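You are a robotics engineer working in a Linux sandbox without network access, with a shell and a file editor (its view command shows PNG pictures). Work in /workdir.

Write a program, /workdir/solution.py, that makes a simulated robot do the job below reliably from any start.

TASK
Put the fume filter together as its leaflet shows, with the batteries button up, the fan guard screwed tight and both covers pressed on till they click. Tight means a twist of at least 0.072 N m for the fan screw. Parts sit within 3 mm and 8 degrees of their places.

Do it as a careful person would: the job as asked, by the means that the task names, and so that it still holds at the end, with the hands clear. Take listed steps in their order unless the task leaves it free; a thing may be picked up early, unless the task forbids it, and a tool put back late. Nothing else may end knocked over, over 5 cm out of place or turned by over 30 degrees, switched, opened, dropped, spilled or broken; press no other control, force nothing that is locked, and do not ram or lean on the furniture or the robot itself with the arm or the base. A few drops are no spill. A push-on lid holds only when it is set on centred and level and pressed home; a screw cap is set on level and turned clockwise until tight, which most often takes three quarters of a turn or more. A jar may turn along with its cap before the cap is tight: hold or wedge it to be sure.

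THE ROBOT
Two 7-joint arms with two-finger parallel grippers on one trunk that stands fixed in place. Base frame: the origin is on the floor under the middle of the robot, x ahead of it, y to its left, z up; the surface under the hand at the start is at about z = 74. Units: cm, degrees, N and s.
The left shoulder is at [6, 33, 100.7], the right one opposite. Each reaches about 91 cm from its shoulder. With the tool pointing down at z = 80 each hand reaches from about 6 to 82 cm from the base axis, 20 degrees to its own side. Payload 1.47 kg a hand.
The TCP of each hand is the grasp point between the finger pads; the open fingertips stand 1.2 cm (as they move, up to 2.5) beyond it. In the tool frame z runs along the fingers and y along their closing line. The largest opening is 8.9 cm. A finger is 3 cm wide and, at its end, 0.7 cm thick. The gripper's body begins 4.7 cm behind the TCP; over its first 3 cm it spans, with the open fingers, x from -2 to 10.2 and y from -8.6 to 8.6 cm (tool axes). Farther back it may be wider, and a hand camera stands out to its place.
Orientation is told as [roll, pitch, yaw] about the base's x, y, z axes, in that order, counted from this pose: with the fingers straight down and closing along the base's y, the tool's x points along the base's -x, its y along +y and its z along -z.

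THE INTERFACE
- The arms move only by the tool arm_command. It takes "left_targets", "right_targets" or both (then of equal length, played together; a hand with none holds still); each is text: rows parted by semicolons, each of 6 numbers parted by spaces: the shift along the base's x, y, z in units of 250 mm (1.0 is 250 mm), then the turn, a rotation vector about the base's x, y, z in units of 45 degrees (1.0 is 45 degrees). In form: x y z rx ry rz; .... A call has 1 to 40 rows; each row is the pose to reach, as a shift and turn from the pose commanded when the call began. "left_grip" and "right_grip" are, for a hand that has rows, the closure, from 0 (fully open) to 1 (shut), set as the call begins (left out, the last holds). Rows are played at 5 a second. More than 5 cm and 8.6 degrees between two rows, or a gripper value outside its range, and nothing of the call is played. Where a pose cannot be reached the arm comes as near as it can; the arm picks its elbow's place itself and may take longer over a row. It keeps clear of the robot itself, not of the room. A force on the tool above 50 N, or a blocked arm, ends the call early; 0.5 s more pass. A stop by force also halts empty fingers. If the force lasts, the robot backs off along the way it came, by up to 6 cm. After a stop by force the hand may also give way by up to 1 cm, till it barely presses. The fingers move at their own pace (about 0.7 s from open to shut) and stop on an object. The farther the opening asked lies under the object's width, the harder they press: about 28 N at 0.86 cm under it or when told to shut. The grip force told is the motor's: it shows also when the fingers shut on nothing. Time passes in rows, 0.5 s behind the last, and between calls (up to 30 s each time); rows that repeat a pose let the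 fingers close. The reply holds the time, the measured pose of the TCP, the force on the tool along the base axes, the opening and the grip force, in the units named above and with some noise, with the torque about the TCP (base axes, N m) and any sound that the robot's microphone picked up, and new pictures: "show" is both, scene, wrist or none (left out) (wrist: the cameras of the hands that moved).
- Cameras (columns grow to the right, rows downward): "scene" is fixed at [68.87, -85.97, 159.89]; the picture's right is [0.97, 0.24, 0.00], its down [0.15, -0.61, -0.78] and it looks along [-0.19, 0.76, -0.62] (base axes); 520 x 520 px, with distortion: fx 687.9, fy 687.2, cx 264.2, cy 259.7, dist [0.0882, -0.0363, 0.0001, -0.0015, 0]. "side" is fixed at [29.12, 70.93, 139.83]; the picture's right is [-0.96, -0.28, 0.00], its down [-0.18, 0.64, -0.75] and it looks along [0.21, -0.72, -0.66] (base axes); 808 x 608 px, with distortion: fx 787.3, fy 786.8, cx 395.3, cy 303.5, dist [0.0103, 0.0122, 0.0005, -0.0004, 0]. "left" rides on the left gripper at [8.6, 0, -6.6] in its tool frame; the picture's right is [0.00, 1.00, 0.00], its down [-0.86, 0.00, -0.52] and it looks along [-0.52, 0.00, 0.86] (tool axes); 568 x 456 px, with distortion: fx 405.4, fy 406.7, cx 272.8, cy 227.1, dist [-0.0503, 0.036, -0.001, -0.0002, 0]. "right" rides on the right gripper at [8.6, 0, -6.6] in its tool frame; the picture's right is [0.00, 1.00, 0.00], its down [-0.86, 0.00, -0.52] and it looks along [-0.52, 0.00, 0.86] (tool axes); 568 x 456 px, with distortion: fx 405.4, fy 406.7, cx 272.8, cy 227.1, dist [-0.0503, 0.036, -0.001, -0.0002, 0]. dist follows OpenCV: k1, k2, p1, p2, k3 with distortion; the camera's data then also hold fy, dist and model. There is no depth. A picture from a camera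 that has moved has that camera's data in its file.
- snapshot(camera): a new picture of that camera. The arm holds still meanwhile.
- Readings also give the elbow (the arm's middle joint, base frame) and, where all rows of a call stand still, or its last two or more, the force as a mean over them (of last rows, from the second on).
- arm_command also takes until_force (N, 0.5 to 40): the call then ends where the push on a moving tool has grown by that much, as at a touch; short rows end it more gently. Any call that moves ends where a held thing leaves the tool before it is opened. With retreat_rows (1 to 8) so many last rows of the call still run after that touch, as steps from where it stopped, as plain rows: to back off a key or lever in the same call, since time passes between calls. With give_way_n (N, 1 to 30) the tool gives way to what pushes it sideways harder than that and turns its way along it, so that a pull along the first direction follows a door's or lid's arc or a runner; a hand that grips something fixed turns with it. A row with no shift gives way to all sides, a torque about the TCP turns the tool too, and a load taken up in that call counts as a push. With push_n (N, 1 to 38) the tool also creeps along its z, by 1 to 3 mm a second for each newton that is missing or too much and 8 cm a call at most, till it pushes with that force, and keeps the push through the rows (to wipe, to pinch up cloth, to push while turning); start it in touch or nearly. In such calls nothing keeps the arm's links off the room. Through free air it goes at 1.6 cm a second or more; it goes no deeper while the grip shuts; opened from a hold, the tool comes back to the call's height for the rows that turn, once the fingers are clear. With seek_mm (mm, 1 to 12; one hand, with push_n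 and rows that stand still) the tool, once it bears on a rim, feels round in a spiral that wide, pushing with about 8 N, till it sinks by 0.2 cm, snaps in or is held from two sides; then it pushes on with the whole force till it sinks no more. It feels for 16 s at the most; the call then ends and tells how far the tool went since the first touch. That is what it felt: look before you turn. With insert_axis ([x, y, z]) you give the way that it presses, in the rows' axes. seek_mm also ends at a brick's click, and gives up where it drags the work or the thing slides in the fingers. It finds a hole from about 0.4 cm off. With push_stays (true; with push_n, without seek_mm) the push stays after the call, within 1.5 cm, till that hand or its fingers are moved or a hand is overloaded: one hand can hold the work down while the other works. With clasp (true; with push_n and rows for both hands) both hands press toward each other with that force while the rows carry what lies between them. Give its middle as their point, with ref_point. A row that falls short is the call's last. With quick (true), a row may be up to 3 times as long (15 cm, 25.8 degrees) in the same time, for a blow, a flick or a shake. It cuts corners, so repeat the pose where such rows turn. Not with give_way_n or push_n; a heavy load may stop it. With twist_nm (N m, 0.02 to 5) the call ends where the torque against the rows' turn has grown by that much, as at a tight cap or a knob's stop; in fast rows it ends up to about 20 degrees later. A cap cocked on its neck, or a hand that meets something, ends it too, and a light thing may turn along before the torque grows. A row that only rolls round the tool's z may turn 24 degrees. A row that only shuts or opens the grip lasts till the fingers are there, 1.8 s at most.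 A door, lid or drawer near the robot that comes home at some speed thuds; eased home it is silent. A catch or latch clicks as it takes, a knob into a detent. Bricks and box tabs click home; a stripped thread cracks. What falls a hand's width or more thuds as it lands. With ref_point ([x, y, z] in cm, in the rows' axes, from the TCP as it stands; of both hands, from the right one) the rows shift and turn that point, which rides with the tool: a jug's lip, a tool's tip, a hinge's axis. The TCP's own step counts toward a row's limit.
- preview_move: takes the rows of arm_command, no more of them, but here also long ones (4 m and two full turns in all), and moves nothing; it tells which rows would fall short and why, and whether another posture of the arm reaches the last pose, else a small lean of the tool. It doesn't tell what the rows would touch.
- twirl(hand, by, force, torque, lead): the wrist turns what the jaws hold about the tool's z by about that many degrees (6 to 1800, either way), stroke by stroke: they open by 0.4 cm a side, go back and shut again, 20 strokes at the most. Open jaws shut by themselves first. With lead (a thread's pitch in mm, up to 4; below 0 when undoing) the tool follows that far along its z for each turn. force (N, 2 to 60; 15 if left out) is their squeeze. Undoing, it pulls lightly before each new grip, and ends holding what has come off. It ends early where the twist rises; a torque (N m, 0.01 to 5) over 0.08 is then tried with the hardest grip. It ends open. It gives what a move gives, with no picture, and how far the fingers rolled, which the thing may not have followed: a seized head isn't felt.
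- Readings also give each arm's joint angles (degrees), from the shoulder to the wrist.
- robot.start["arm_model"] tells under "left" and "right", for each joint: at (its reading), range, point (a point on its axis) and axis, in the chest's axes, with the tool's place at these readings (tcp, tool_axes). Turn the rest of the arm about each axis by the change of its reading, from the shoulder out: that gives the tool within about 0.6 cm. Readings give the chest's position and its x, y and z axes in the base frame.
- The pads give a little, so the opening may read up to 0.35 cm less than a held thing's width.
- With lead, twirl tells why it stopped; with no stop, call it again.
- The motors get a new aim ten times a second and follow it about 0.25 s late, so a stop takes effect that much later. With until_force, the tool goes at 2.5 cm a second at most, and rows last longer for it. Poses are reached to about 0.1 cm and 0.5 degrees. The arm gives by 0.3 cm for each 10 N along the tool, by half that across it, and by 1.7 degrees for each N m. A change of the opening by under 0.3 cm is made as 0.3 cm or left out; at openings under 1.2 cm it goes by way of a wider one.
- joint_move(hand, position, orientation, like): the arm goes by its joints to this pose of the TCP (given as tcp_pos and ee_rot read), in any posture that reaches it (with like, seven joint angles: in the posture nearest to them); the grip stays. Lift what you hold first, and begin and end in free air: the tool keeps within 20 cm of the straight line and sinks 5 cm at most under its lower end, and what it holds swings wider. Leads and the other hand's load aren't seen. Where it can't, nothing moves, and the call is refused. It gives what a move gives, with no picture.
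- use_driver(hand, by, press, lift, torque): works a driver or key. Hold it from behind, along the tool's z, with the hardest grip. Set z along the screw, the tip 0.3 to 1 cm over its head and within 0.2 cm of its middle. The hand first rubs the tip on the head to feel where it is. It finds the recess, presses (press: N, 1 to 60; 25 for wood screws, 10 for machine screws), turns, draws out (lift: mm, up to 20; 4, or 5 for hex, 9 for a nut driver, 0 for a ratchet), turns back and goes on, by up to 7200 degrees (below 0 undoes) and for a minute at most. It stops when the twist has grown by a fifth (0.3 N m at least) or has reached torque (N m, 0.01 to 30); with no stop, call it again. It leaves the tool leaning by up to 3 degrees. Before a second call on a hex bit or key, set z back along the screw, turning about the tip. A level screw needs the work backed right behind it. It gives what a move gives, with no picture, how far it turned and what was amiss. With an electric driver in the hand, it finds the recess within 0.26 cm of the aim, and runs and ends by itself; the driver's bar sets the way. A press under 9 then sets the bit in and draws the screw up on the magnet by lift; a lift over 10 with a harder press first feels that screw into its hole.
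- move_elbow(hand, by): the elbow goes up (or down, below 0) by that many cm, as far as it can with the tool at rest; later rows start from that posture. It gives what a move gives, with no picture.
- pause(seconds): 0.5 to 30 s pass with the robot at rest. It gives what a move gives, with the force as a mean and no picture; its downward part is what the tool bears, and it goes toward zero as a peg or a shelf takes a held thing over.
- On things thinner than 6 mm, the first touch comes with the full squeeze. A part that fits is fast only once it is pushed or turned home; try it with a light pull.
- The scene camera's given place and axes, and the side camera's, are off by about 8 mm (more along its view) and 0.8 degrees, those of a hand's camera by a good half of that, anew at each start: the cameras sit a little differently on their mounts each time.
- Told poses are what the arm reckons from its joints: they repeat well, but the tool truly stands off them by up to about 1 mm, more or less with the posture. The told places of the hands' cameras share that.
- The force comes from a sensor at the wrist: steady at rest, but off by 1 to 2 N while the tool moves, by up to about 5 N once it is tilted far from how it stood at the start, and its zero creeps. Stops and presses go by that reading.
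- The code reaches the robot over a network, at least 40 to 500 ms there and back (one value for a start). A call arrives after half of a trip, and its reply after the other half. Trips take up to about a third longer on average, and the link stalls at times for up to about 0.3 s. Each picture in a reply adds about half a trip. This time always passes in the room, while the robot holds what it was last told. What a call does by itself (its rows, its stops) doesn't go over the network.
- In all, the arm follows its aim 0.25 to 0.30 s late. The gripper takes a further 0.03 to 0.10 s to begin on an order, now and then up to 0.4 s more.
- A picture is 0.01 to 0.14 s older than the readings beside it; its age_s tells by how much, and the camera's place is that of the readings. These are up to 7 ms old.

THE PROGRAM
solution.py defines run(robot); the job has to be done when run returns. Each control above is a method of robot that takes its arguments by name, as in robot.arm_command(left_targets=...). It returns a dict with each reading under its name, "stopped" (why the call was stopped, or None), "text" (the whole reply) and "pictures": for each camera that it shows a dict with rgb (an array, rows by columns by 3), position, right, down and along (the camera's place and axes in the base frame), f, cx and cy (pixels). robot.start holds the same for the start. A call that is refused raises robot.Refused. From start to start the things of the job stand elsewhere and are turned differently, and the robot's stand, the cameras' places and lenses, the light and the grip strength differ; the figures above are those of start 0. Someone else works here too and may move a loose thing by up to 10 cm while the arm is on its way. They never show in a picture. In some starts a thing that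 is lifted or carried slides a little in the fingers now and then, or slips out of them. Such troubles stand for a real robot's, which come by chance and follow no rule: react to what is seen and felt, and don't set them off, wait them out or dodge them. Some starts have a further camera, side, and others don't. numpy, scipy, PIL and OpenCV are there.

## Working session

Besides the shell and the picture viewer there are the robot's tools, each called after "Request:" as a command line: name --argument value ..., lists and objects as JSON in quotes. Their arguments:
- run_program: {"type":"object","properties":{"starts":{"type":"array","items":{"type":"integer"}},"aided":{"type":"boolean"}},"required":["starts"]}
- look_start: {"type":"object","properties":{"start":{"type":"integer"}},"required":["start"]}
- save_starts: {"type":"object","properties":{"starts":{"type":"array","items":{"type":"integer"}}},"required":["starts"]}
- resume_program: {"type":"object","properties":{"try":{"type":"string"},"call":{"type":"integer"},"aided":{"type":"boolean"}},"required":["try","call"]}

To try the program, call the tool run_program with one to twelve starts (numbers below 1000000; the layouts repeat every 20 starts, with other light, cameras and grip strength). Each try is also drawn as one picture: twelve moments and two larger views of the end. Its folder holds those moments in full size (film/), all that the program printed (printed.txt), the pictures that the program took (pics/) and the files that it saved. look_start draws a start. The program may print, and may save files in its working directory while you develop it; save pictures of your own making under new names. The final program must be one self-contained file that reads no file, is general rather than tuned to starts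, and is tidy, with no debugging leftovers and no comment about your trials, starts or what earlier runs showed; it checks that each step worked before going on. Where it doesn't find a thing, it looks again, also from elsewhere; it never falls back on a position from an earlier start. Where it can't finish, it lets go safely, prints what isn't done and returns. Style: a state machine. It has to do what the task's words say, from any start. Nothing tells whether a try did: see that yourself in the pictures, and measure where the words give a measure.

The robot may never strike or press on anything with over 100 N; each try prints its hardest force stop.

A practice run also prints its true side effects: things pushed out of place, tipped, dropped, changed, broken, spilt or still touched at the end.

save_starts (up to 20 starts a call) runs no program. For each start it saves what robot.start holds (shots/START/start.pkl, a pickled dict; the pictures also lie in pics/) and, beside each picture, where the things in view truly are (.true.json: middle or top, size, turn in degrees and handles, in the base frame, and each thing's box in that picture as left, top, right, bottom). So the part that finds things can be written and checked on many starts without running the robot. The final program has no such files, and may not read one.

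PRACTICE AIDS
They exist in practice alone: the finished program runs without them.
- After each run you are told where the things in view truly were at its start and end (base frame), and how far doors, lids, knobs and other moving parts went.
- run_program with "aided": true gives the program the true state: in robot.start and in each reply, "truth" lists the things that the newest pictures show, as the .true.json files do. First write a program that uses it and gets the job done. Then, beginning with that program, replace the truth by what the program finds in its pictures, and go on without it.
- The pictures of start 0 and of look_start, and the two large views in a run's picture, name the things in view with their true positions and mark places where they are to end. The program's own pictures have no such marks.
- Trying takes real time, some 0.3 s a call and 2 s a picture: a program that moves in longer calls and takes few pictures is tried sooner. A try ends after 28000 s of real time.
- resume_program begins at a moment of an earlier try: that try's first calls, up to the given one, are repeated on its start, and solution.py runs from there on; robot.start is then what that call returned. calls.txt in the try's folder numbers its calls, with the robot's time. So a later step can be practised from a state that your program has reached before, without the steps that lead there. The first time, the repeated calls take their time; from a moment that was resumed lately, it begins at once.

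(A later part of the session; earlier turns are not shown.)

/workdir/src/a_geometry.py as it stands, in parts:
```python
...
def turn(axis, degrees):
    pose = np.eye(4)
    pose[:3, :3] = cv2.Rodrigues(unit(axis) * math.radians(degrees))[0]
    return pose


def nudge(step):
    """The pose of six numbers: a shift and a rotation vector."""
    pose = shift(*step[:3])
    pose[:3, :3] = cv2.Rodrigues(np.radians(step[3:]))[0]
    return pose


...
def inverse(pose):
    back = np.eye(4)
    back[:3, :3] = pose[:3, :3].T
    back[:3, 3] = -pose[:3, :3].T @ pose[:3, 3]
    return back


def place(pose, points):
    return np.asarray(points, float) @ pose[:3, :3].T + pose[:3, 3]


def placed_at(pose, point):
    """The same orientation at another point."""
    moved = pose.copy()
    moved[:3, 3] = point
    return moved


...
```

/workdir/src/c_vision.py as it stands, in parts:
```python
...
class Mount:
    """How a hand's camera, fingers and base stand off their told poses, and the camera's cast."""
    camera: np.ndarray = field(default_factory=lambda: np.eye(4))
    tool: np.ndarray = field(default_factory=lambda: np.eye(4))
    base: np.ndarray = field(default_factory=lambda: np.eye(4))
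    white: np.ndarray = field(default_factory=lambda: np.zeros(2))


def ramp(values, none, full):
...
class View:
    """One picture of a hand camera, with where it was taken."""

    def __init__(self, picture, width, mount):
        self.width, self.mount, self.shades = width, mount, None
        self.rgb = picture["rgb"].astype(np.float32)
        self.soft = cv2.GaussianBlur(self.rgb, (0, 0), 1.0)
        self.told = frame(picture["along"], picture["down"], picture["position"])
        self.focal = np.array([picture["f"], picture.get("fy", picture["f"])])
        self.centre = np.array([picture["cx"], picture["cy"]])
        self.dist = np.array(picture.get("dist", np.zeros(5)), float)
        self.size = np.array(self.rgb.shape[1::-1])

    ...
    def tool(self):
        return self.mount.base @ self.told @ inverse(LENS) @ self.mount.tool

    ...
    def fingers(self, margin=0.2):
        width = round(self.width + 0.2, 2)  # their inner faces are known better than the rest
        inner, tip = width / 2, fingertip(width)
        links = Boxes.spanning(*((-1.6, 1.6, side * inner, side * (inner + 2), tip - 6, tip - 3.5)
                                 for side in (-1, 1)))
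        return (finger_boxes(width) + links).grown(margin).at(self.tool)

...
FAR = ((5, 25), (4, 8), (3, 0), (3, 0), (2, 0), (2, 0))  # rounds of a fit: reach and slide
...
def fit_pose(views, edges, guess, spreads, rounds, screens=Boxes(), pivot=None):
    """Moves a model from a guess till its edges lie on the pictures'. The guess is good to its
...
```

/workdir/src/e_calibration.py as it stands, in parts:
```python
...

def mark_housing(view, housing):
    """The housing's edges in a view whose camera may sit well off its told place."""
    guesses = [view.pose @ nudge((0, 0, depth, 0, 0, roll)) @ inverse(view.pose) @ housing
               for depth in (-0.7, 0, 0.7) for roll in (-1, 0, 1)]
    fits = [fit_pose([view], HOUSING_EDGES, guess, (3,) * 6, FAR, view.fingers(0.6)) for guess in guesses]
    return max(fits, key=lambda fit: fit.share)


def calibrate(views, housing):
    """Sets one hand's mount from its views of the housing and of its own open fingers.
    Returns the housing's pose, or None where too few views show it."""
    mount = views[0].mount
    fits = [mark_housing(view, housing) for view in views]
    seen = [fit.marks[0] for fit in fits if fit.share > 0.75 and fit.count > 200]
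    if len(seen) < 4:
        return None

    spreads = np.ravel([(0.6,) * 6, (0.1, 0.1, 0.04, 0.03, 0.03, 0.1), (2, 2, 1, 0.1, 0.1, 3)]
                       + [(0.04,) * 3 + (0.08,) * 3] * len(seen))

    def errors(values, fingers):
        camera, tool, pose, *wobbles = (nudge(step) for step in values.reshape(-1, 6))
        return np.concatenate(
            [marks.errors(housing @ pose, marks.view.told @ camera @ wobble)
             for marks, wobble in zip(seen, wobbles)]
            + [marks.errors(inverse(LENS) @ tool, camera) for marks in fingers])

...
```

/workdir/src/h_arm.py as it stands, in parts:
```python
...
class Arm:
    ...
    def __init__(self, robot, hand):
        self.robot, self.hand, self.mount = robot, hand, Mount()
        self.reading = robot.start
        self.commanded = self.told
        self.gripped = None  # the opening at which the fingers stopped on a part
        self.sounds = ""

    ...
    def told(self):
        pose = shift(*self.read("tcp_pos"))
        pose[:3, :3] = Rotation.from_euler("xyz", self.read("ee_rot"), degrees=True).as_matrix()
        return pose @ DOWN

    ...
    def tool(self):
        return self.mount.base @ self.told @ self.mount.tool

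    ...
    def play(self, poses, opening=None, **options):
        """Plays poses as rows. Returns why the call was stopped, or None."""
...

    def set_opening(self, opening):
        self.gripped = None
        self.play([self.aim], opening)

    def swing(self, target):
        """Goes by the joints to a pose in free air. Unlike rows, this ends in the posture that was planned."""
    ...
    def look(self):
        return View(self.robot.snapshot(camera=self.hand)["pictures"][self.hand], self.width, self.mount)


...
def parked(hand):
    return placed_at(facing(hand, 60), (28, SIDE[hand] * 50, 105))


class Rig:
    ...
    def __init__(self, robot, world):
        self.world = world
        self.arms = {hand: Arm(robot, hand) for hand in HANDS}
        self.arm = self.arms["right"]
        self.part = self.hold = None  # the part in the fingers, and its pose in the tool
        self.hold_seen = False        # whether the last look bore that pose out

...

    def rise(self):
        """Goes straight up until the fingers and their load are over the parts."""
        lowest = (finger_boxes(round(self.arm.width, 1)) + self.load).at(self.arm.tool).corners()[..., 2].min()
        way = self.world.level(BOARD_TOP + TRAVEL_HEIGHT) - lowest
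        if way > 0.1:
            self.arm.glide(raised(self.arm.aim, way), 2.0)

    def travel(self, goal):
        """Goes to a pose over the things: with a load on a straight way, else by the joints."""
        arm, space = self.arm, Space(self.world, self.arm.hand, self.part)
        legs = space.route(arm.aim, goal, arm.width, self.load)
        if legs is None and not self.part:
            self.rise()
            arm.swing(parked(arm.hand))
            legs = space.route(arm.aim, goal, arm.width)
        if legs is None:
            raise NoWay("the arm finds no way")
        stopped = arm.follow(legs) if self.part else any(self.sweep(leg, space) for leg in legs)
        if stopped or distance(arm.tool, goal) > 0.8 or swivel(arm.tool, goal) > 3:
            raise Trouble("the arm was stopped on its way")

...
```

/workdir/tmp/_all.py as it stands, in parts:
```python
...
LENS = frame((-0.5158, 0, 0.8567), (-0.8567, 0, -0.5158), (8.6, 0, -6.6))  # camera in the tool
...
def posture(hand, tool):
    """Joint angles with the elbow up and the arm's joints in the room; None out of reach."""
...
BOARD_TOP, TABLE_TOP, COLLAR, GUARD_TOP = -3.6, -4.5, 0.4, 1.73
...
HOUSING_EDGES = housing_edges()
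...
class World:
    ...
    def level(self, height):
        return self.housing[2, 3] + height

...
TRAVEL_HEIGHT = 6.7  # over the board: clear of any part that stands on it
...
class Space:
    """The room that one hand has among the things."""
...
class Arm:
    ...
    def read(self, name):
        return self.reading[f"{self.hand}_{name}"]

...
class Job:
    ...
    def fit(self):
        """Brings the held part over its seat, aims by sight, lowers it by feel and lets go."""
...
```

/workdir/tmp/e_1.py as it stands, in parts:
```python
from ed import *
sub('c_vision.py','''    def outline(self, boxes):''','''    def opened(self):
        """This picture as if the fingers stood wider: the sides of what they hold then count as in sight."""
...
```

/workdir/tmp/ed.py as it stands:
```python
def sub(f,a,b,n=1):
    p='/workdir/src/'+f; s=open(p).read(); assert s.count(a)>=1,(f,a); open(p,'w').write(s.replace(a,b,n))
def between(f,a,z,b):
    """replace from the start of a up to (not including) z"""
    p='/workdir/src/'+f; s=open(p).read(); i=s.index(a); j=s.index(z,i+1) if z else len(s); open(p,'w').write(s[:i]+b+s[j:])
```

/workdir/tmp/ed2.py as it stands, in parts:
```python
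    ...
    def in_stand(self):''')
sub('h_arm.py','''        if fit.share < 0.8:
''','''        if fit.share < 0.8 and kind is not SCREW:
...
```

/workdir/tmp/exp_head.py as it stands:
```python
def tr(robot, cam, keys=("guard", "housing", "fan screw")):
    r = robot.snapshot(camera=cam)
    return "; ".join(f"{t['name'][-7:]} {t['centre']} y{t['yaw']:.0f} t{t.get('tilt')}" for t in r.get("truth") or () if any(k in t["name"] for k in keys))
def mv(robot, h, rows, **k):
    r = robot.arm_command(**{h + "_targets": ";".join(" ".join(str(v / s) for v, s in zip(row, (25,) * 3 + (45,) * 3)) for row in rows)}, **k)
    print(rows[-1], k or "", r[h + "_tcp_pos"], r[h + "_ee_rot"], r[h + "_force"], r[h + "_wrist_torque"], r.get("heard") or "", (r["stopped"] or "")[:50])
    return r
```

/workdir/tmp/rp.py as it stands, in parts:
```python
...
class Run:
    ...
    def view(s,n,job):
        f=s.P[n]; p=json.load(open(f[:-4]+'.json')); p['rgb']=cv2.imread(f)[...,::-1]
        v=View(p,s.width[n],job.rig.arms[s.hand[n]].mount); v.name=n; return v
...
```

```bash
cd /workdir; for r in runs/050_start*; do echo "## $r"; grep -E "^driver \[|^plan screwdriver|^hold screwdriver|use_drive|^seated\? \[2" $r/log.txt | sed -E 's/ j=\[[^]]*\]| t=\S+|\{.by.[^}]*\}|f=\[[^]]*\]//g' | cut -c1-150; python3 - $r <<'E'
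import sys,re
L=open(sys.argv[1]+'/log.txt').read().splitlines(); on=False
for l in L:
    if l.startswith('=='): on='screwdriver' in l
    if on and "'grip'" in l: print('   G',re.sub(r' j=\[[^]]*\]| t=\S+|f=\[[^]]*\]','',l)[:120])
E
done 2>&1 | head -90
```

```text
## runs/050_start60
driver [ 26.45  -9.54   1.15   1.95   0.95 100.44] 0.5178955188960099
plan screwdriver right DRIVE  tilt 0 w 3.3 5.1 cost 0.28 [ 26.45  -9.54   1.15   1.95   0.95 100.44] [ 26.5   -9.5    1.15   0.     0.   100.46]
hold screwdriver [-0.01 -0.04  3.09] [ 0.35 -1.37  1.23] [ 0.02 -0.04 -0.07] 0.63 314
  #564 r use_drive n=1  p=[59.17, 1.88, 88.27] r=[0.6, 0.3, 50.0]  w=3.39 has grown {'turned': 210.0}
hold screwdriver [ 0.01 -0.04  3.01] [ 0.01 -0.86  0.58] [ 0.02  0.01 -0.08] 0.64 316
  #574 r use_drive n=1  p=[53.8, 2.07, 88.28] r=[0.6, 1.0, -94.1]  w=3.39 has grown {'turned': 251.0}
hold screwdriver [-0.06 -0.02  3.03] [-0.21 -0.94 -0.8 ] [-0.07  0.02  0.01] 0.57 320
   G   #549 r arm_comma n=1 {'grip': 0.426} p=[28.0, -50.01, 104.96] r=[0.0, 0.1, -60.0]  w=5.07  
   G   #555 r arm_comma n=1 {'grip': 1.0} p=[46.96, -19.03, 82.8] r=[1.3, 0.1, -73.5]  w=3.47  
   G   #588 r arm_comma n=1 {'grip': 0.529} p=[47.08, -19.12, 82.79] r=[0.2, 3.1, -78.5]  w=4.2  
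## runs/050_start62
driver [26.44 -9.54  1.16 -0.3   1.43 11.04] 0.500817306497475
plan screwdriver right DRIVE  tilt 0 w 3.3 5.1 cost 0.41 [26.44 -9.54  1.16 -0.3   1.43 11.04] [26.5  -9.5   1.15  0.    0.   11.04]
hold screwdriver [-0.03  0.07  3.26] [-0.79 -0.53 -8.5 ] [-0.05  0.07  0.12] 0.54 314
  #466 r use_drive n=1  p=[64.03, -2.94, 88.51] r=[-0.9, 1.2, 173.5]  w=3.37 has grown {'turned': 79.0}
hold screwdriver [0.   0.04 3.16] [-0.2   0.31  7.91] [ 0.04 -0.03 -0.1 ] 0.66 298
  #476 r use_drive n=1  p=[58.66, -3.01, 88.51] r=[-1.1, 1.0, -170.7]  w=3.37 has grown {'turned': 280.0}
hold screwdriver [-0.11  0.05  3.31] [-0.13  0.11 -1.92] [-0.12  0.01  0.15] 0.66 314
seated? [26.32 -9.52  1.16 -1.58 -1.74 89.32] 0.45
   G   #450 r arm_comma n=1 {'grip': 0.426} p=[58.63, -2.94, 87.86] r=[-0.4, 0.2, 29.6]  w=5.08  
   G   #457 r arm_comma n=1 {'grip': 1.0} p=[52.07, -24.1, 83.01] r=[-0.7, -0.9, 99.7]  w=3.37  
   G   #515 r arm_comma n=1 {'grip': 0.531} p=[51.89, -23.96, 83.02] r=[-1.1, 0.5, 98.1]  w=4.17  
## runs/050_start64
driver [ 26.56  -9.57   1.15   0.66   0.88 102.39] 0.4843380086668844
plan screwdriver right DRIVE  tilt 0 w 3.3 5.1 cost 0.23 [ 26.56  -9.57   1.15   0.66   0.88 102.39] [ 26.5   -9.5    1.15   0.     0.   102.39]
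hold screwdriver [-0.1  -0.04  3.14] [ 0.58 -1.73  8.93] [-0.13 -0.04  0.03] 0.64 326
  #386 r use_drive n=1  p=[64.03, 1.96, 88.3] r=[0.2, 1.6, -161.1]  w=3.51 has grown {'turned': 277.0}
hold screwdriver [-0.08 -0.03  3.06] [-0.08 -0.69 -0.42] [ 0.02  0.01 -0.08] 0.64 332
  #396 r use_drive n=1  p=[58.34, 1.92, 89.04] r=[0.2, 2.7, 52.9]  w=3.51  {'turned': 692.0}
hold screwdriver [-0.19 -0.02  3.07] [-0.29 -1.57 -1.47] [-0.11  0.01  0.01] 0.6 340
  #406 r use_drive n=1  p=[58.51, 1.89, 88.3] r=[0.3, 5.6, -69.8]  w=3.51 has grown {'turned': 756.0}
hold screwdriver [-0.25 -0.    3.  ] [-0.15 -1.97 -0.11] [-0.06  0.02 -0.07] 0.6 338
seated? [26.56 -9.21  1.16 -1.61  1.21  8.47] 0.43
   G   #371 r arm_comma n=1 {'grip': 0.426} p=[58.7, 2.01, 88.89] r=[0.7, 0.3, -59.7]  w=5.13  
   G   #377 r arm_comma n=1 {'grip': 1.0} p=[51.69, -18.97, 82.84] r=[1.0, 0.6, -69.9]  w=3.51  
   G   #421 r arm_comma n=1 {'grip': 0.515} p=[51.77, -19.1, 82.81] r=[0.0, 6.2, -71.3]  w=4.29  
## runs/050_start67
driver [26.47 -9.52  1.14  0.23  1.32 12.  ] 0.4698809247002367
plan screwdriver right DRIVE  tilt 0 w 3.3 5.1 cost 0.48 [26.47 -9.52  1.14  0.23  1.32 12.  ] [26.5  -9.5   1.15  0.    0.   12.  ]
hold screwdriver [0.02 0.01 3.28] [-0.25  0.13 -0.36] [0.   0.01 0.07] 0.68 304
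  #701 r use_drive n=1  p=[59.23, -12.94, 88.58] r=[-0.4, 0.2, 150.5]  w=3.37 has grown {'stops so far': '1, the hardest at 57 N', 'turned': 343.0}
hold screwdriver [0.01 0.01 3.28] [ 0.03 -0.07  0.2 ] [-0.01 -0.   -0.  ] 0.69 306
  #711 r use_drive n=1  p=[53.75, -12.98, 88.59] r=[0.1, 0.2, -133.4]  w=3.37 has grown {'stops so far': '1, the hardest at 57 N', 'turned': 211.0}
hold screwdriver [-0.08 -0.    3.39] [-0.05  0.23  0.02] [-0.09 -0.01  0.11] 0.63 312
seated? [26.42 -9.69  1.16  0.26 -0.64 10.03] 0.47
   G   #685 r arm_comma n=1 {'grip': 0.426} p=[53.76, -12.96, 87.86] r=[0.3, -0.2, 10.8]  w=5.08  {'stops so far': '1, the ha
   G   #692 r arm_comma n=1 {'grip': 1.0} p=[47.02, -33.82, 83.09] r=[-0.4, -1.3, -79.8]  w=3.37  {'stops so far': '1, the ha
   G   #726 r arm_comma n=1 {'grip': 0.531} p=[46.96, -33.94, 83.08] r=[0.1, -0.4, -78.0]  w=4.17  {'stops so far': '1, the h
## runs/050_start68
driver [26.62 -9.55  1.15 -0.21 -1.14  8.05] 0.5885782261130567
## runs/050_start69
driver [26.48 -9.51  1.16 -0.66  1.76 11.6 ] 0.5139299767007732
plan screwdriver right DRIVE  tilt 0 w 3.3 5.1 cost 0.25 [26.48 -9.51  1.16 -0.66  1.76 11.6 ] [26.5  -9.5   1.15  0.    0.   11.61]
hold screwdriver [-0.13 -0.01  3.22] [ 0.18  0.35 -0.09] [-0.13 -0.01  0.07] 0.68 268
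  #437 r use_drive n=1  p=[54.3, 1.92, 88.43] r=[0.2, 0.8, 132.2]  w=3.36 has grown {'turned': 310.0}
hold screwdriver [-0.12 -0.01  3.18] [ 0.09 -0.4   0.2 ] [ 0.01 -0.   -0.04] 0.73 262
  #447 r use_drive n=1  p=[48.76, 1.84, 88.43] r=[-0.4, 1.6, -178.3]  w=3.36 has grown {'turned': 282.0}
hold screwdriver [-0.14 -0.01  3.18] [-0.01 -0.16  0.19] [-0.02  0.    0.  ] 0.72 258
seated? [26.67 -9.21  1.16 -1.14  1.78  9.07] 0.41
   G   #422 r arm_comma n=1 {'grip': 0.426} p=[27.98, -50.03, 105.0] r=[0.0, 0.2, -60.1]  w=5.08  
   G   #428 r arm_comma n=1 {'grip': 1.0} p=[42.04, -18.72, 82.98] r=[0.0, -1.6, -79.7]  w=3.36  
   G   #462 r arm_comma n=1 {'grip': 0.532} p=[41.99, -18.8, 82.96] r=[0.3, 0.0, -78.4]  w=4.15  
## runs/050_start70
driver [26.64 -9.4   1.15 -0.06 -1.24 10.98] 0.576152422250091
## runs/050_start72
driver [26.56 -9.63  1.15 -1.09  0.19 27.32] 0.5260364312035739
## runs/050_start75
driver [ 26.49  -9.63   1.15   1.48   0.73 104.54] 0.5109548168468827
plan screwdriver right DRIVE  tilt 0 w 3.3 5.1 cost 0.25 [ 26.49  -9.63   1.15   1.48   0.73 104.54] [ 26.5   -9.5    1.15   0.     0.   104.55]
hold screwdriver [0.15 0.02 3.06] [-0.32 -1.11 -4.48] [ 0.17  0.02 -0.12] 0.67 294
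  #438 r use_drive n=1  p=[64.16, -3.0, 88.36] r=[-1.0, -0.2, 108.1]  w=3.45 has grown {'turned': 146.0}
hold screwdriver [0.13 0.01 3.04] [ 0.16 -0.7   0.04] [-0.02 -0.01 -0.02] 0.63 298
  #448 r use_drive n=1  p=[58.77, -2.99, 88.37] r=[0.5, 1.8, -174.1]  w=3.36 has grown {'turned': 603.0}
hold screwdriver [ 0.1  -0.02  2.83] [ 0.23 -0.24  4.7 ] [-0.03 -0.03 -0.21] 0.38 266
seated? [26.43 -9.57  1.15 -1.43  1.71 17.71] 0.41
   G   #423 r arm_comma n=1 {'grip': 0.426} p=[27.98, -49.99, 104.99] r=[0.0, 0.0, -60.2]  w=5.08  
   G   #429 r arm_comma n=1 {'grip': 1.0} p=[52.15, -24.02, 82.88] r=[-1.0, -0.3, -85.0]  w=3.45  
   G   #468 r arm_comma n=1 {'grip': 0.532} p=[52.03, -24.08, 82.6] r=[-0.1, 1.3, -75.3]  w=4.16  
## runs/050_start77
driver [26.5  -9.61  1.15 -1.99  0.96 24.13] 0.4358779356392585
plan screwdriver right DRIVE  tilt 0 w 3.3 5.1 cost 0.27 [26.5  -9.61  1.15 -1.99  0.96 24.13] [26.5  -9.5   1.15  0.    0.   24.16]
hold screwdriver [-0.11 -0.03  3.27] [0.55 0.32 0.38] [-0.01 -0.03  0.13] 0.67 292
  #708 r use_drive n=1  p=[54.04, -3.01, 88.46] r=[0.7, 1.1, -81.6]  w=3.35 has grown {'turned': 261.0}
hold screwdriver [-0.1  -0.02  3.22] [ 0.07 -0.47 -0.11] [ 0.01  0.01 -0.05] 0.67 288
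  #718 r use_drive n=1  p=[48.6, -3.09, 88.46] r=[0.0, 0.6, 99.7]  w=3.35 has grown {'turned': 421.0}
hold screwdriver [-0.16 -0.02  3.29] [-0.02  0.17  0.71] [-0.06  0.    0.07] 0.6 290
   G   #693 r arm_comma n=1 {'grip': 0.426} p=[27.99, -50.04, 105.03] r=[0.2, 0.0, -60.0]  w=5.08  
   G   #699 r arm_comma n=1 {'grip': 1.0} p=[41.94, -23.74, 82.98] r=[0.0, -1.2, -79.5]  w=3.35  
   G   #732 r arm_comma n=1 {'grip': 0.533} p=[41.9, -23.78, 82.96] r=[0.4, -0.1, -64.1]  w=4.15  
```

```bash
cd /workdir; cat src/f_search.py
```

```text
# --------------------------------------------------------------------------- finding the parts

class Trouble(Exception):
    """A step did not work out."""


class NoWay(Trouble):
    """The arm cannot get to a pose."""


class World:
    """What is known of the bench."""

    def __init__(self):
        self.housing = self.leaflet = None
        self.parts = []
        self.obstacles = Boxes()  # places at which something was felt that has not been seen
        self.mishaps = []         # the transfers in which taking a part has failed
        self.in_doubt = False     # whether the fan and its guard may have left their seats

    def level(self, height):
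        return self.housing[2, 3] + height

    def loose(self, kind):
        return [part for part in self.parts if part.kind is kind and not part.fitted]

    def overlooks(self, view):
        """Whether a view was taken from high enough to tell where on the bench the housing stands."""
        x, y, z = place(inverse(self.housing), view.eye)
        return z > 0.8 * math.hypot(max(0, abs(x) - 9.2), max(0, abs(y) - 4))

    def follow(self, views, without=None, screens=Boxes()):
        """Brings the place of the board, with all that is on it, up to date from views of the housing."""
        views = [view for view in views if self.overlooks(view)]
        if not views:
            return
        edges = sum((part.kind.edges.at(inverse(self.housing) @ part.pose) for part in self.parts
                     if part.fitted and part.kind not in (SCREW, DRIVER) and part is not without), HOUSING_EDGES)
        edges = Edges(edges.rows, self.screens(without).at(inverse(self.housing)))
        fit = refit(views, edges, self.housing, (0.15, 0.15, 1e-3, 1e-3, 1e-3, 0.25), screens)
        note("housing", six(inverse(self.housing) @ fit.pose), round(fit.share, 2), fit.count); show(views[-1], edges, fit.pose, "housing")  #DEV
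        if fit.share > 0.5 and fit.count > 50:
            for part in self.parts:
                part.pose = fit.pose @ inverse(self.housing) @ part.pose
            self.housing = fit.pose

    def screw_hole(self, screw, views, screens=Boxes()):
        """The top of the guard's hole that is nearest to a pose, as the views show it; None where
        they do not show the guard."""
        guard = next(part for part in self.parts if part.kind is GUARD)
        fit = refit(views, GUARD.edges, guard.pose, (0.15, 0.15, 0.03, 0.2, 0.2, 1),
                    self.screens(guard) + screens)
        note("guard", six(inverse(guard.pose) @ fit.pose), round(fit.share, 2), fit.count); show(views[0], GUARD.edges, fit.pose, "guard")  #DEV
        if fit.share < 0.45:
            self.in_doubt = True
            return None
        holes = place(fit.pose, [(0, side * SCREW_Y, GUARD.size[2] / 2) for side in (1, -1)])
        return min(holes, key=lambda hole: np.linalg.norm(hole - screw[:3, 3]))

    def holder_shift(self, step, views, without=None, screens=Boxes()):
        """How the block that has a step's seat lies off its known place; None where the views do not show it."""
        fit = fit_pose(views, step.holder, self.housing, (0.3, 0.3, 0.01, 0.01, 0.01, 0.5), FAR,
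                       self.screens(without) + screens, self.housing @ step.seat)
        note("holder", six(inverse(self.housing @ step.seat) @ fit.pose @ step.seat), round(fit.share, 2), fit.count); show(views[0], step.holder, fit.pose, "holder")  #DEV
        return fit.pose @ inverse(self.housing) if fit.share > 0.45 and fit.count > 20 else None

    def free_racks(self, without=None):
        """The steps into those holes of the rack that no part takes up or covers, the roomiest first."""
        parts = sum((part.boxes for part in self.parts if part is not without), Boxes())
        rooms = {step: SCREW.boxes.at(self.housing @ step.seat).gap(parts, 9.0) for step in RACK_STEPS}
        return sorted((step for step in RACK_STEPS if rooms[step] > 0.3), key=rooms.get, reverse=True)

    def has_screw(self, seat, views):
        """Whether the views show a screw in its seat."""
        lights = [hole_light(view, hole) for view in views if (hole := self.screw_hole(seat, [view])) is not None]
        return bool(lights) and np.median(lights) > 0.78

    def stands_plainly(self, part):
        """Whether a part stands upright on the board, with its middle well within the edge."""
        pose = inverse(self.housing) @ part.pose
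        return (pose[2, 2] > 0.999 and abs(pose[2, 3] - part.kind.size[2] / 2 - BOARD_TOP) < 0.2
                and (pose[:2, 3] - 1 > BOARD[::2]).all() and (pose[:2, 3] + 1 < BOARD[1::2]).all())

    def lying_on_housing(self):
        """The loose parts that lie on the housing, the topmost first."""
        over = Boxes.spanning((-9.2, 9.2, -4, 4, 0, 9)).at(self.housing)
        parts = [part for part in self.parts
                 if not part.fitted and part.pose[2, 3] > self.level(0) and part.boxes.gap(over) < 0]
        return sorted(parts, key=lambda part: -part.pose[2, 3])

    def lying(self, without=None):
        """The blocks, the housing and the parts."""
        return sum((part.boxes for part in self.parts if part is not without),
                   (HOUSING_BOXES + BLOCK_BOXES).at(self.housing))

    def things(self, without=None):
        """All that stands on the bench."""
        return self.lying(without) + LEAFLET_BOXES.at(self.leaflet)

    def screens(self, without=None):
        """What may hide a part's edges."""
        return (self.things(without) + BOARD_BOXES.at(self.housing)).grown(-0.08)

    def floor(self, points, without=None):
        """The height of what lies under each point."""
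        tops = (self.lying(without) + BOARD_BOXES.at(self.housing)).tops(np.reshape(points, (-1, 3)))
        return np.maximum(tops, self.level(TABLE_TOP)).reshape(np.shape(points)[:-1])

    def within(self, points):
        """Which points lie on or round the board, and before the leaflet."""
        x, y, _ = np.moveaxis(place(inverse(self.housing), points), -1, 0)
        along, _, before = np.moveaxis(place(inverse(self.leaflet), points), -1, 0)
        return ((x > BOARD[0] - 12) & (x < BOARD[1] + 14) & (y > BOARD[2] - 5) & (y < BOARD[3] + 12)
                & ((before > 0.1) | (np.abs(along) > LEAFLET_WIDTH / 2 + 1)))


class Shades:
    """For each pixel of a view, from 0 to 1, how well it fits the look of each kind of part."""

    def __init__(self, view, world):
        self.free = view.free > 0
        self.greener, self.bluer = np.moveaxis(view.tint - view.mount.white.astype(np.float32), 2, 0).copy()
        self.light = np.log(view.soft.max(2) + 10)
        plain = np.log(view.rgb.mean(2) + 10)
        self.detail = np.abs(cv2.GaussianBlur(plain, (0, 0), 0.6) - cv2.GaussianBlur(plain, (0, 0), 1.6))
        self.scale = view.focal[0] / (view.eye[2] - world.level(BOARD_TOP))  # pixels to a cm
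        self.housing = view.outline(HOUSING_BOXES.at(world.housing)) > 0
        self.wood = view.covered(BOARD_BOXES.at(world.housing)) & ~self.housing
        self.table = ~(self.wood | self.housing | view.covered(LEAFLET_BOXES.at(world.leaflet)))

    def usual(self, image, surface):
        chosen = surface & self.free
        return np.percentile(image[chosen], 60) if chosen.any() else 0.0

    def thin(self, image, across):
        """By how much streaks and spots up to so many cm across stand over their ground."""
        disc = cv2.getStructuringElement(cv2.MORPH_ELLIPSE, (2 * round(across * self.scale / 2) + 1,) * 2)
        return cv2.morphologyEx(image, cv2.MORPH_TOPHAT, disc)

    def green(self):
        return ramp(self.greener - 0.6 * self.bluer, 0.13, 0.24) * ramp(self.greener, 0.06, 0.18)

    def blue(self):
        return ramp(self.bluer, 0.28, 0.45) * ramp(self.bluer - self.greener, 0.1, 0.25)

    def yellow(self):
        return ramp(self.bluer - 1.3 * self.greener, -0.38, -0.58)

    def orange(self):
        return ramp(self.greener - 0.25 * self.bluer, -0.14, -0.22)

    def grey(self):
        """Neither coloured nor wood."""
        wood = min(self.usual(self.bluer, self.wood), -0.3)
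        return (ramp(self.bluer, wood + 0.05, wood + 0.2) * (1 - self.blue)
                * ramp(self.greener - self.bluer, 0.3, 0.2) * (1 - self.green))

    def dark(self):
        darker = self.wood.astype(np.float32)
        for surface in (self.housing, self.table):
            darker[surface] = ramp(self.light[surface] - self.usual(self.light, surface), -0.1, -0.45)
        return self.grey * darker

    def grille(self):
        slots = cv2.GaussianBlur(self.thin(-self.light, 0.6), (0, 0), 0.4 * self.scale)
        return ramp(slots, 0.03, 0.15) * cv2.GaussianBlur(self.grey, (0, 0), 0.4 * self.scale)

    def shiny(self):
        detail = cv2.GaussianBlur(self.detail, (0, 0), 1.1)
        busy = ramp(detail - 1.3 * np.median(detail), 0.003, 0.025)
        corners = cv2.cornerMinEigenVal(self.light, 2 * round(0.8 * self.scale) + 1)
        compact = ramp(np.sqrt(np.maximum(corners, 0)) * self.scale, 0.08, 0.25)  # no part of a long line
        gleam = np.where(self.wood, self.thin(self.bluer, 1.5), 0.5 * self.thin(self.light, 1.3))
        return compact * (0.4 * busy + 0.6 * ramp(gleam, 0.03, 0.25) * np.minimum(1, 0.3 + 2 * busy))


def off_rest(kind, pose):
    """How many degrees a pose leans from the nearest in which the part rests on a level surface."""
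    return angle_between(nearest_up(kind, pose), pose[2, :3])


def nearest_up(kind, pose):
    """The part's own axis that would point up if it settled from this pose."""
    if kind.is_round:
        ups = [np.r_[unit(pose[2, :2] + 1e-9) * np.linalg.norm(rest[2, :2]), rest[2, 2]] for rest in kind.rests]
    else:
        ups = [(rest @ spin)[2, :3] for rest in kind.rests for spin in kind.turns]
    return max(ups, key=lambda up: up @ pose[2, :3])


def is_level(kind, pose):
    return off_rest(kind, pose) < 3


class Search:
    """Looks for one kind of part in some views: first by its colours, then by its edges."""

    def __init__(self, world, kind, views, without=None):
        self.world, self.kind, self.views, self.without = world, kind, views, without
        self.screens = world.screens(without)
        self.votes = {view: self.votes_of(view, kind.colours) for view in views}

    def votes_of(self, view, colours):
        """For each pixel, from -1 to 1, whether it shows such a part; 0 where it cannot tell."""
        view.shades = view.shades or Shades(view, self.world)
        likeness = np.max([getattr(view.shades, colour) for colour in colours], 0)
        known = sum((part.boxes for part in self.world.parts if part is not self.without),
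                    BLOCK_BOXES.at(self.world.housing))
        clear = view.free * (1 - view.outline(known.grown(0.1)))
        return cv2.GaussianBlur(((2 * likeness - 1) * clear).astype(np.float32), (0, 0), 0.8)

    def seeds(self, most, thorough):
        """The patches that look most like the part: a point of each, and from where it was seen."""
        found, span = [], sorted(self.kind.size)[1]
        for view in self.views:
            votes = self.votes[view] if thorough else (
                self.votes_of(view, self.kind.colours[:1]) * (view.shades.wood + 0.6 * view.shades.table))
            votes = np.maximum(votes, 0)[::2, ::2]
            blur = max(0.25 * span, 0.35) * view.shades.scale / 2
            weight = cv2.GaussianBlur(votes, (0, 0), blur) - 0.8 * cv2.GaussianBlur(votes, (0, 0), 3 * blur)
            peaks = (weight == ndimage.maximum_filter(weight, int(2 * blur) + 3)) & (weight > 0.02)
            pixels = [2 * pixel for pixel in np.argwhere(peaks)[:, ::-1] if view.inside(2 * pixel, 12)]
            for column, row in pixels:
                point = view.on_level((column, row), self.world.level(BOARD_TOP + min(self.kind.size) / 2))[0]
                found.append((weight[row // 2, column // 2], point, view.eye))
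        seeds = []
        for _, point, eye in sorted(found, key=lambda entry: -entry[0]):
            if self.world.within(point) and all(np.linalg.norm(point - other) > 0.4 * span + 1 for other, _ in seeds):
                seeds.append((point, eye))
        return seeds[:most]

    def best_views(self, point, most=4):
        """The nearest views that show a point."""
        shown = [view for view in self.views if view.inside(view.project(point), 15)
                 and not (view.fingers() + self.screens).hide(view.eye, point[None])[0]]
        return sorted(shown, key=lambda view: np.linalg.norm(view.eye - point))[:most]

    def attitudes(self, leaning):
        """Rotations to try: the part's rests, or else the leans between them, at all yaws."""
        kind = self.kind
        if leaning:
            leans = (22, 45, 68) + (112, 135) * (kind in (SCREW, DRIVER))
            rests = [turn(axis, lean) for axis in (Y, X)[:2 - kind.is_round] for lean in leans]
        else:
            rests = kind.rests[:2 if kind.is_round else 3]
        upright = [kind.is_round and abs(rest[2, 2]) > 0.99 for rest in rests]
        whole = leaning or kind in (SCREW, DRIVER)
        return [turn(Z, yaw) @ rest for rest, same in zip(rests, upright)
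                for yaw in range(0, 1 if same else 360 if whole else 180, 15 if leaning else 10)]

    def levels(self, point, eye):
        """The heights of the surfaces on which a part that is seen along this ray may rest."""
        heights = self.world.level(np.arange(TABLE_TOP, 4, 0.5))
        ray = eye + np.outer((heights - eye[2]) / (point[2] - eye[2]), point - eye)
        points = ray[:, None] + 1.2 * compass(4)
        floors = self.world.floor(points, self.without)
        over = points[..., 2] - floors
        return np.unique(np.round(floors[(over > 0) & (over < max(self.kind.size) / 2 + 0.5)], 2))[:3]

    def evidence(self, pose, view, shifts, edges=None):
        """How well a view bears out a pose, for each of some shifts of it:
        by the given edges alone, else by all of the part's edges and colours."""
        middle, trust = pose[:3, 3], 0.0 if edges else self.kind.trust
        edges, skin = (edges or self.kind.edges).at(pose), self.kind.skin @ pose[:3, :3].T
        areas = skin[:, 1] @ unit(view.eye - middle)
        some, patches = (np.flatnonzero(shown) for shown in (edges.facing(view.eye), areas > 0))
        some, patches = some[::1 + len(some) // 70], patches[::1 + len(patches) // 50]
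        points, count = np.r_[edges.points[some], middle + skin[patches, 0]], len(some)
        pixels = view.project(points)
        ways = view.project(points[:count] + 0.01 * edges.ways[some]) - pixels[:count]
        layers = np.round(np.arctan2(ways[:, 0], -ways[:, 1]) * 8 / np.pi).astype(int) % 8
        shown = view.inside(pixels) & ~self.screens.hide(view.eye, points + 0.03 * (view.eye - points))
        moves = view.project(middle + shifts) - view.project(middle)
        columns, rows = (np.clip((pixels[:, None, k] + moves[:, k] + 0.5).astype(int), 0, view.size[k] - 1)
                         for k in (0, 1))
        shown = shown[:, None] * view.free[rows, columns]
        edged = view.slopes[layers[:, None], rows[:count], columns[:count]].astype(float) * shown[:count]
        coloured = self.votes[view][rows[count:], columns[count:]] * shown[count:]
        return edged.sum(0) / max(count, 1) + trust * areas[patches] @ coloured / (areas[patches].sum() + 1e-6)

    def guesses(self, point, eye, views, leaning, most=5):
        """The poses near a seed that the views bear out best."""
        steps = np.linspace(-1, 1, 17) * (0.4 + max(self.kind.size) / 4.5)
        shifts = np.array([(x, y, 0) for x in steps for y in steps])
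        found = []
        for level, attitude in itertools.product(self.levels(point, eye), self.attitudes(leaning)):
            height = level - place(attitude, self.kind.hull)[:, 2].min()
            pose = placed_at(attitude, eye + (point - eye) * (height - eye[2]) / (point[2] - eye[2]))
            merits = sum(self.evidence(pose, view, shifts) for view in views)
            found.append((merits.max(), shift(*shifts[merits.argmax()]) @ pose))
        found.sort(key=lambda entry: -entry[0])
        return [pose for merit, pose in found[:most] if merit > 0.6 * found[0][0]]

    def polished(self, pose, views, leaning):
        """A guess moved in ever smaller steps to where the evidence is greatest, and its merit."""
        slants = range(-leaning, leaning + 1)
        ways = np.array(list(itertools.product(range(-3, 4), range(-3, 4), slants)))
        for size in (1.0, 0.6, 0.35, 0.2):
            tries, shifts = [], 0.1 * size * ways
            for yaw, lean in itertools.product((0, -1, 1), slants):
                spin = turn(Z, 5 * size * yaw) @ turn(np.cross(Z, pose[:3, 2]) + 1e-9, 9 * size * lean)
                turned = placed_at(spin @ pose, pose[:3, 3])
                merits = sum(self.evidence(turned, view, shifts) for view in views) / len(views)
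                tries.append((merits.max(), shift(*shifts[merits.argmax()]) @ turned))
            merit, pose = max(tries, key=lambda entry: entry[0])
        ends = np.outer((-2.7, 2.7), unit(pose[:3, 2] * (1, 1, 0) + 1e-9))
        beyond = sum(self.evidence(pose, view, ends) for view in views) / len(views)
        return pose, 2 * (merit - max(0.0, beyond.max()))  # a rib or a line of print runs on past its ends

    def marked(self, edges, pose, views):
        """Some edges at a pose, with what the views show near them."""
        return Fit(pose, [find_marks(view, edges, pose, 3, self.screens + view.fingers()) for view in views])

    def proof(self, pose, views):
        """From 0 to 1, how plainly the views show both the head and the shank of a screw."""
        head, shank = (np.mean([self.evidence(pose, view, np.zeros((1, 3)), edges) for view in views])
                       for edges in (HEAD_EDGES, SHANK_EDGES))
        fit = self.marked(SCREW.edges, pose, views)
        return (min(head / 0.21, shank / 0.35, 1) + min(fit.support(1.2) / max(0.6 * fit.count, 1), 1)) / 2

    def levelled(self, pose):
        """The nearest pose in which the part rests on a level surface."""
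        way = pose[:3, :3] @ nearest_up(self.kind, pose)
        level = placed_at(turn(np.cross(way, Z) + 1e-9, angle_between(way, Z)) @ pose, pose[:3, 3])
        floors = self.world.floor(pose[:3, 3] + 0.3 * compass(4), self.without)
        drops = floors - place(level, self.kind.edges.points)[:, 2].min()
        return raised(level, drops[np.abs(drops).argmin()])

    def fitted(self, guess, views, spreads, pivot=None, rounds=NEAR):
        """A guess moved onto the edges in the views, and its merit from 0 to 1."""
        fit = fit_pose(views, self.kind.edges, guess, spreads, rounds, self.screens, pivot)
        skin, votes, areas = self.kind.skin @ fit.pose[:3, :3].T, 0.0, 1e-6
        for view in views:
            pixels = view.project(fit.pose[:3, 3] + skin[:, 0])
            shown = np.maximum(skin[:, 1] @ unit(view.eye - fit.pose[:3, 3]), 0) * view.inside(pixels)
            votes, areas = votes + shown @ view.sample(pixels[None], self.votes[view])[0], areas + shown.sum()
        return fit.pose, fit.share * (0.75 + 0.25 * votes / areas)

    def track(self, pose, views):
        """A known pose brought up to date, and its merit. Its height and lean are kept."""
        if self.kind is SCREW:
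            return self.standing(pose, views) if pose[2, 2] > 0.99 else self.polished(pose, views, False)
        lean = 0.03 if is_level(self.kind, pose) and self.kind is not DRIVER else 2.0
        yaw = 0.01 if self.kind.is_round and abs(pose[2, 2]) > 0.99 else 6.0
        return self.fitted(pose, views, (0.4, 0.4, 0.01 + lean / 20, lean, lean, yaw))

    def refined(self, guess, views):
        """The best pose near a guess, and its merit; lying level unless the views speak against it."""
        if self.kind is SCREW:
            pose, merit = self.polished(guess, views, not is_level(SCREW, guess))
        else:
            pose, merit = self.fitted(guess, views, (0.4, 0.4, 0.15, 5, 5, 8))
        level = self.levelled(pose)
        found = [] if is_level(self.kind, pose) and distance(level, pose) < 0.35 else [(pose, merit)]
        if off_rest(self.kind, pose) < 20:
            found.append(self.track(level, views))
        if self.kind is SCREW:
            needed = 1.07 - 0.06 * len(views)  # the fewer the views, the more plainly they have to show it
            found = [(pose, merit * ramp(self.proof(pose, views), needed - 0.3, needed)) for pose, merit in found]
        return max(found, key=self.rank)

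    def rank(self, entry):
        """A merit, less what makes the pose unlikely."""
        kind, (pose, merit) = self.kind, entry
        sunk = (kind.bulk or kind.boxes).at(pose).grown(-0.2).gap(self.screens) < 0
        if sunk or kind.boxes.at(pose).gap(self.screens + BENCH_BOXES.at(self.world.housing)) > 0.5:
            merit -= 1 if kind is SCREW else 0.25
        vain = sum(distance(pose, mishap.pose) < 1 for mishap in self.world.mishaps)
        return (merit - 0.07 * (vain + (not is_level(kind, pose)))
                - 0.05 * (abs(nearest_up(kind, pose)[2] ** 2 - kind.rests[0][2, 2] ** 2) > 0.5))

    def righted(self, pose, views):
        """The pose or its turn upside down, whichever the telling edges bear out better."""
        def telling(candidate):
            fit = self.marked(self.kind.tell, candidate, views)
            return fit.support(1.5) - 0.4 * fit.count + candidate[2, 2]
        flips = [] if self.kind in (SCREW, DRIVER) else [pose @ UPSIDE_DOWN]
        return max([pose] + flips, key=telling)

    def around(self, point, eye, thorough=True, hints=()):
        """The best pose near a seed and its rank, or None. Hints are poses that the part may be near."""
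        views = self.best_views(point)
        if not views:
            return None
        found = [self.refined(self.fitted(hint, views, (1, 1, 1, 15, 15, 15), rounds=WIDE)[0], views)
                 for hint in hints if self.kind is not SCREW]
        found += [self.refined(guess, views) for guess in self.guesses(point, eye, views[:3], False)]
        if max(map(self.rank, found), default=0.0) < 0.72 and (thorough or len(self.levels(point, eye)) != 1):
            found += [self.refined(guess, views) for guess in self.guesses(point, eye, views[:3], True)]
        best = max(found, key=self.rank, default=None)
        return best and (best[0], self.rank(best) - 0.2 * (len(views) == 1))

    def best(self, thorough, shunned=()):
        """The likeliest pose of such a part and its rank, or None."""
        found = [self.in_rack()] if self.kind is SCREW else []
        for point, eye in self.seeds(12 if thorough else 6, thorough):
            entry = self.around(point, eye, thorough)
            if entry and all(distance(entry[0], pose) > 1.5 for pose in shunned):
                found.append(entry)
                if entry[1] > 0.6 and is_level(self.kind, entry[0]):
                    break
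        return likeliest(found)

    def near(self, point, hints):
        """The likeliest pose of such a part at or round a point and its rank, or None."""
        found = self.around(point, self.views[0].eye, True, hints)
        if found and found[1] > 0.6:
            return found
        other = self.best(True)
        if found and other and found[1] > 0.4 and distance(found[0], other[0]) > 5:
            return found
        return likeliest((found, other))

    def misses(self, pose):
        """Whether the views show a pose's place, but no such part there."""
        views = self.best_views(pose[:3, 3])
        return bool(views) and self.track(pose, views)[1] < 0.25

    def standing(self, pose, views):
        """An upright screw's pose moved into the nearest hole of the rack, and its merit there."""
        step = min(RACK_STEPS, key=lambda step: distance(self.world.housing @ step.seat, pose))
        moved = self.world.holder_shift(step, views)
        if moved is None:
            return pose, 0.0
        pose = placed_at(pose, (moved @ self.world.housing @ step.seat)[:3, 3])
        filled = np.median([hole_light(view, pose[:3, 3]) for view in views]) - 0.55
        return pose, self.polished(pose, views, False)[1] + 0.5 * min(filled, 0.4)

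    def in_rack(self):
        """The likeliest pose of a screw that stands in the rack and its merit, or None."""
        seats = [self.world.housing @ step.seat for step in self.world.free_racks(self.without)]
        found = [self.standing(seat, views) for seat in seats if (views := self.best_views(place(seat, HEAD * Z)))]
        note("in rack?", [(six(inverse(self.world.housing) @ pose)[:3], round(merit, 2)) for pose, merit in found])  #DEV
        return likeliest(found)

    def in_stand(self):
        """The likeliest pose of the driver in its stand, where it may lean a little, and its merit."""
        tip = self.world.housing @ STAND @ shift(z=DRIVER_TIP)
        views = self.best_views(place(tip, -2 * DRIVER_TIP * Z))
        if not views:
            return self.world.housing @ STAND, 0.0
        leans = [UPRIGHT] + [turn(axis, 3) for axis in compass(4)]
        return likeliest(self.fitted(tip @ lean @ turn(Z, yaw) @ shift(z=-DRIVER_TIP), views,
                                     (0.15, 0.15, 0.03, 2, 2, 10), tip)
                         for lean in leans for yaw in range(-20, 160, 30))


def likeliest(entries):
    return max(filter(None, entries), key=lambda entry: entry[1], default=None)


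def hole_light(view, hole):
    """How light a hole for a screw is against the surface round it: about a half where it is empty."""
    inside, around = (view.sample(view.project(hole + points)[None], view.soft)[0].mean(1)
                      for points in (np.r_[0.08 * compass(12), 0.2 * compass(12)], 0.55 * compass(24)))
    note("hole", round(np.percentile(inside, 85) / np.percentile(around, 60), 2))  #DEV
    return np.percentile(inside, 85) / np.percentile(around, 60)
```

```bash
cd /workdir/tmp; cat > e1.py <<'E'
from ed import *
sub('c_vision.py','''    """How a hand's camera, fingers and base stand off their told poses, and the camera's cast."""
''','''    """How a hand's camera, fingers and base stand off their told poses, the camera's cast, and its
    told pose in the tool."""
''')
sub('c_vision.py','''    white: np.ndarray = field(default_factory=lambda: np.zeros(2))
''','''    white: np.ndarray = field(default_factory=lambda: np.zeros(2))
    lens: np.ndarray = field(default_factory=LENS.copy)
''')
sub('c_vision.py','''    def __init__(self, picture, width, mount):
        self.width, self.mount, self.shades = width, mount, None
''','''    def __init__(self, picture, told_tool, width, mount):
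        self.told_tool, self.width, self.mount, self.shades = told_tool, width, mount, None
''')
sub('c_vision.py','self.told @ inverse(LENS) @ self.mount.tool','self.told @ inverse(self.mount.lens) @ self.mount.tool')
between('e_calibration.py','def mark_housing','def calibrate','''def mark_housing(view, housing):
    """The housing's edges in a view whose camera may sit well off its told place."""
    fits = []
    for depth in sorted(0.7 * np.arange(-4, 5), key=abs):
        guesses = [view.pose @ nudge((0, 0, depth, 0, 0, roll)) @ inverse(view.pose) @ housing for roll in (-1, 0, 1)]
        fits += [fit_pose([view], HOUSING_EDGES, guess, (3,) * 6, FAR, view.fingers(0.6)) for guess in guesses]
        if any(fit.share > 0.95 for fit in fits):
            break
    return max(fits, key=lambda fit: fit.share)


''')
sub('e_calibration.py','''    mount = views[0].mount
''','''    mount = views[0].mount
    mount.lens = placed_at(LENS, np.mean([place(inverse(view.told_tool), view.told[:3, 3]) for view in views], 0))
''')
sub('e_calibration.py','inverse(LENS) @ tool','inverse(mount.lens) @ tool')
sub('e_calibration.py','spreads = np.ravel([(0.6,) * 6,','spreads = np.ravel([(0.6, 0.6, 1.2, 0.6, 0.6, 0.6),')
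sub('h_arm.py','''        return View(self.robot.snapshot(camera=self.hand)["pictures"][self.hand], self.width, self.mount)
''','''        return View(self.robot.snapshot(camera=self.hand)["pictures"][self.hand], self.told, self.width, self.mount)
''')
# straighten
sub('h_arm.py','''    def rise(self):
        """Goes straight up until the fingers and their load are over the parts."""
''','''    def rise(self, more=0.0):
        """Goes straight up until the fingers and their load are over the parts."""
''')
sub('h_arm.py','way = self.world.level(BOARD_TOP + TRAVEL_HEIGHT) - lowest','way = self.world.level(BOARD_TOP + TRAVEL_HEIGHT + more) - lowest')
sub('h_arm.py','''    def travel(self, goal):
        """Goes to a pose over the things: with a load on a straight way, else by the joints."""
        arm, space = self.arm, Space(self.world, self.arm.hand, self.part)
''','''    def straighten(self):
        """Rows may have swung the elbow aside: it comes back high over the things, as the tool sinks meanwhile."""
        arm = self.arm
        usual = posture(arm.hand, arm.aim)
        aside = 70.0 if usual is None else np.abs(usual[0] - arm.read("joint angles")).max()
        if aside > 12:
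            self.rise(min(aside / 10, 7))
            arm.swing(arm.aim if posture(arm.hand, arm.aim) else parked(arm.hand))

    def travel(self, goal):
        """Goes to a pose over the things: with a load on a straight way, else by the joints."""
        arm, space = self.arm, Space(self.world, self.arm.hand, self.part)
        if not self.part:
            self.straighten()
''')
sub('h_arm.py','''        if legs is None and not self.part:
            self.rise()
''','''        if legs is None and not self.part:
            self.rise(5)
''')
sub('h_arm.py','''    def set_opening(self, opening):
''','''    def unwind(self, slack):
        """Lets the tool turn the way that it is twisted, till its torque is back near a slack one."""
        for _ in range(6):
            self.play([self.aim] * 3)
            twist = self.read("wrist_torque")[2] - slack
            if abs(twist) < 0.035:
                return
            self.commanded = self.commanded @ turn(Z, -0.5 * np.sign(twist))

    def set_opening(self, opening):
''')
E
grep -n "def nudge" -A8 ../src/a_geometry.py; grep -n "^def \|^class \|    def " ../src/a_geometry.py
```

```text
24:def nudge(step):
25-    """The pose of six numbers: a shift and a rotation vector."""
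26-    pose = shift(*step[:3])
27-    pose[:3, :3] = cv2.Rodrigues(np.radians(step[3:]))[0]
28-    return pose
29-
30-
31-def rotation_vector(matrix):
32-    return Rotation.from_matrix(matrix[:3, :3]).as_rotvec(degrees=True)
7:def unit(v):
12:def shift(x=0.0, y=0.0, z=0.0):
18:def turn(axis, degrees):
24:def nudge(step):
31:def rotation_vector(matrix):
35:def inverse(pose):
42:def place(pose, points):
46:def placed_at(pose, point):
53:def raised(pose, height):
57:def frame(z_axis, y_hint, origin=(0, 0, 0)):
65:def angle_between(a, b):
69:def distance(pose_a, pose_b):
73:def swivel(pose_a, pose_b):
78:def compass(count):
88:class Boxes:
91:    def __init__(self, middles=(), axes=(), halves=()):
97:    def spanning(cls, *spans):
103:    def bar(cls, start, end, half_width, half_depth, side=X):
110:    def rod(cls, radius, low, high):
115:    def __add__(self, other):
119:    def at(self, pose):
122:    def grown(self, margin):
125:    def corners(self):
128:    def gap(self, other, far=3.0):
144:    def crossings(self, starts, ways):
151:    def hide(self, eye, points):
156:    def tops(self, points):
```

```bash
cd /workdir; cp solution.py bak/solution_final_1440.py; cat tmp/exp_head.py > solution.py; cat >> solution.py <<'E'
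def run(robot):
    h = "right"
    print(robot.start[h + "_wrist_torque"], robot.start[h + "_force"], tr(robot, h))
    mv(robot, h, [(0,0,0,0,0,0)]*4)
    for d in (-0.5, -0.5, -0.5, 0.5, 0.5, 0.5, 0.5, 0.5):
        mv(robot, h, [(0,0,0,0,0,d)]*3)
    print(tr(robot, h))
    for d in (-0.5, -0.5):
        mv(robot, h, [(0,0,0,0,0,d)]*3)
    mv(robot, h, [(0,0,k,0,0,0) for k in (1,2,3,4)])
    print(tr(robot, h))
E
```

```text
(no output)
```

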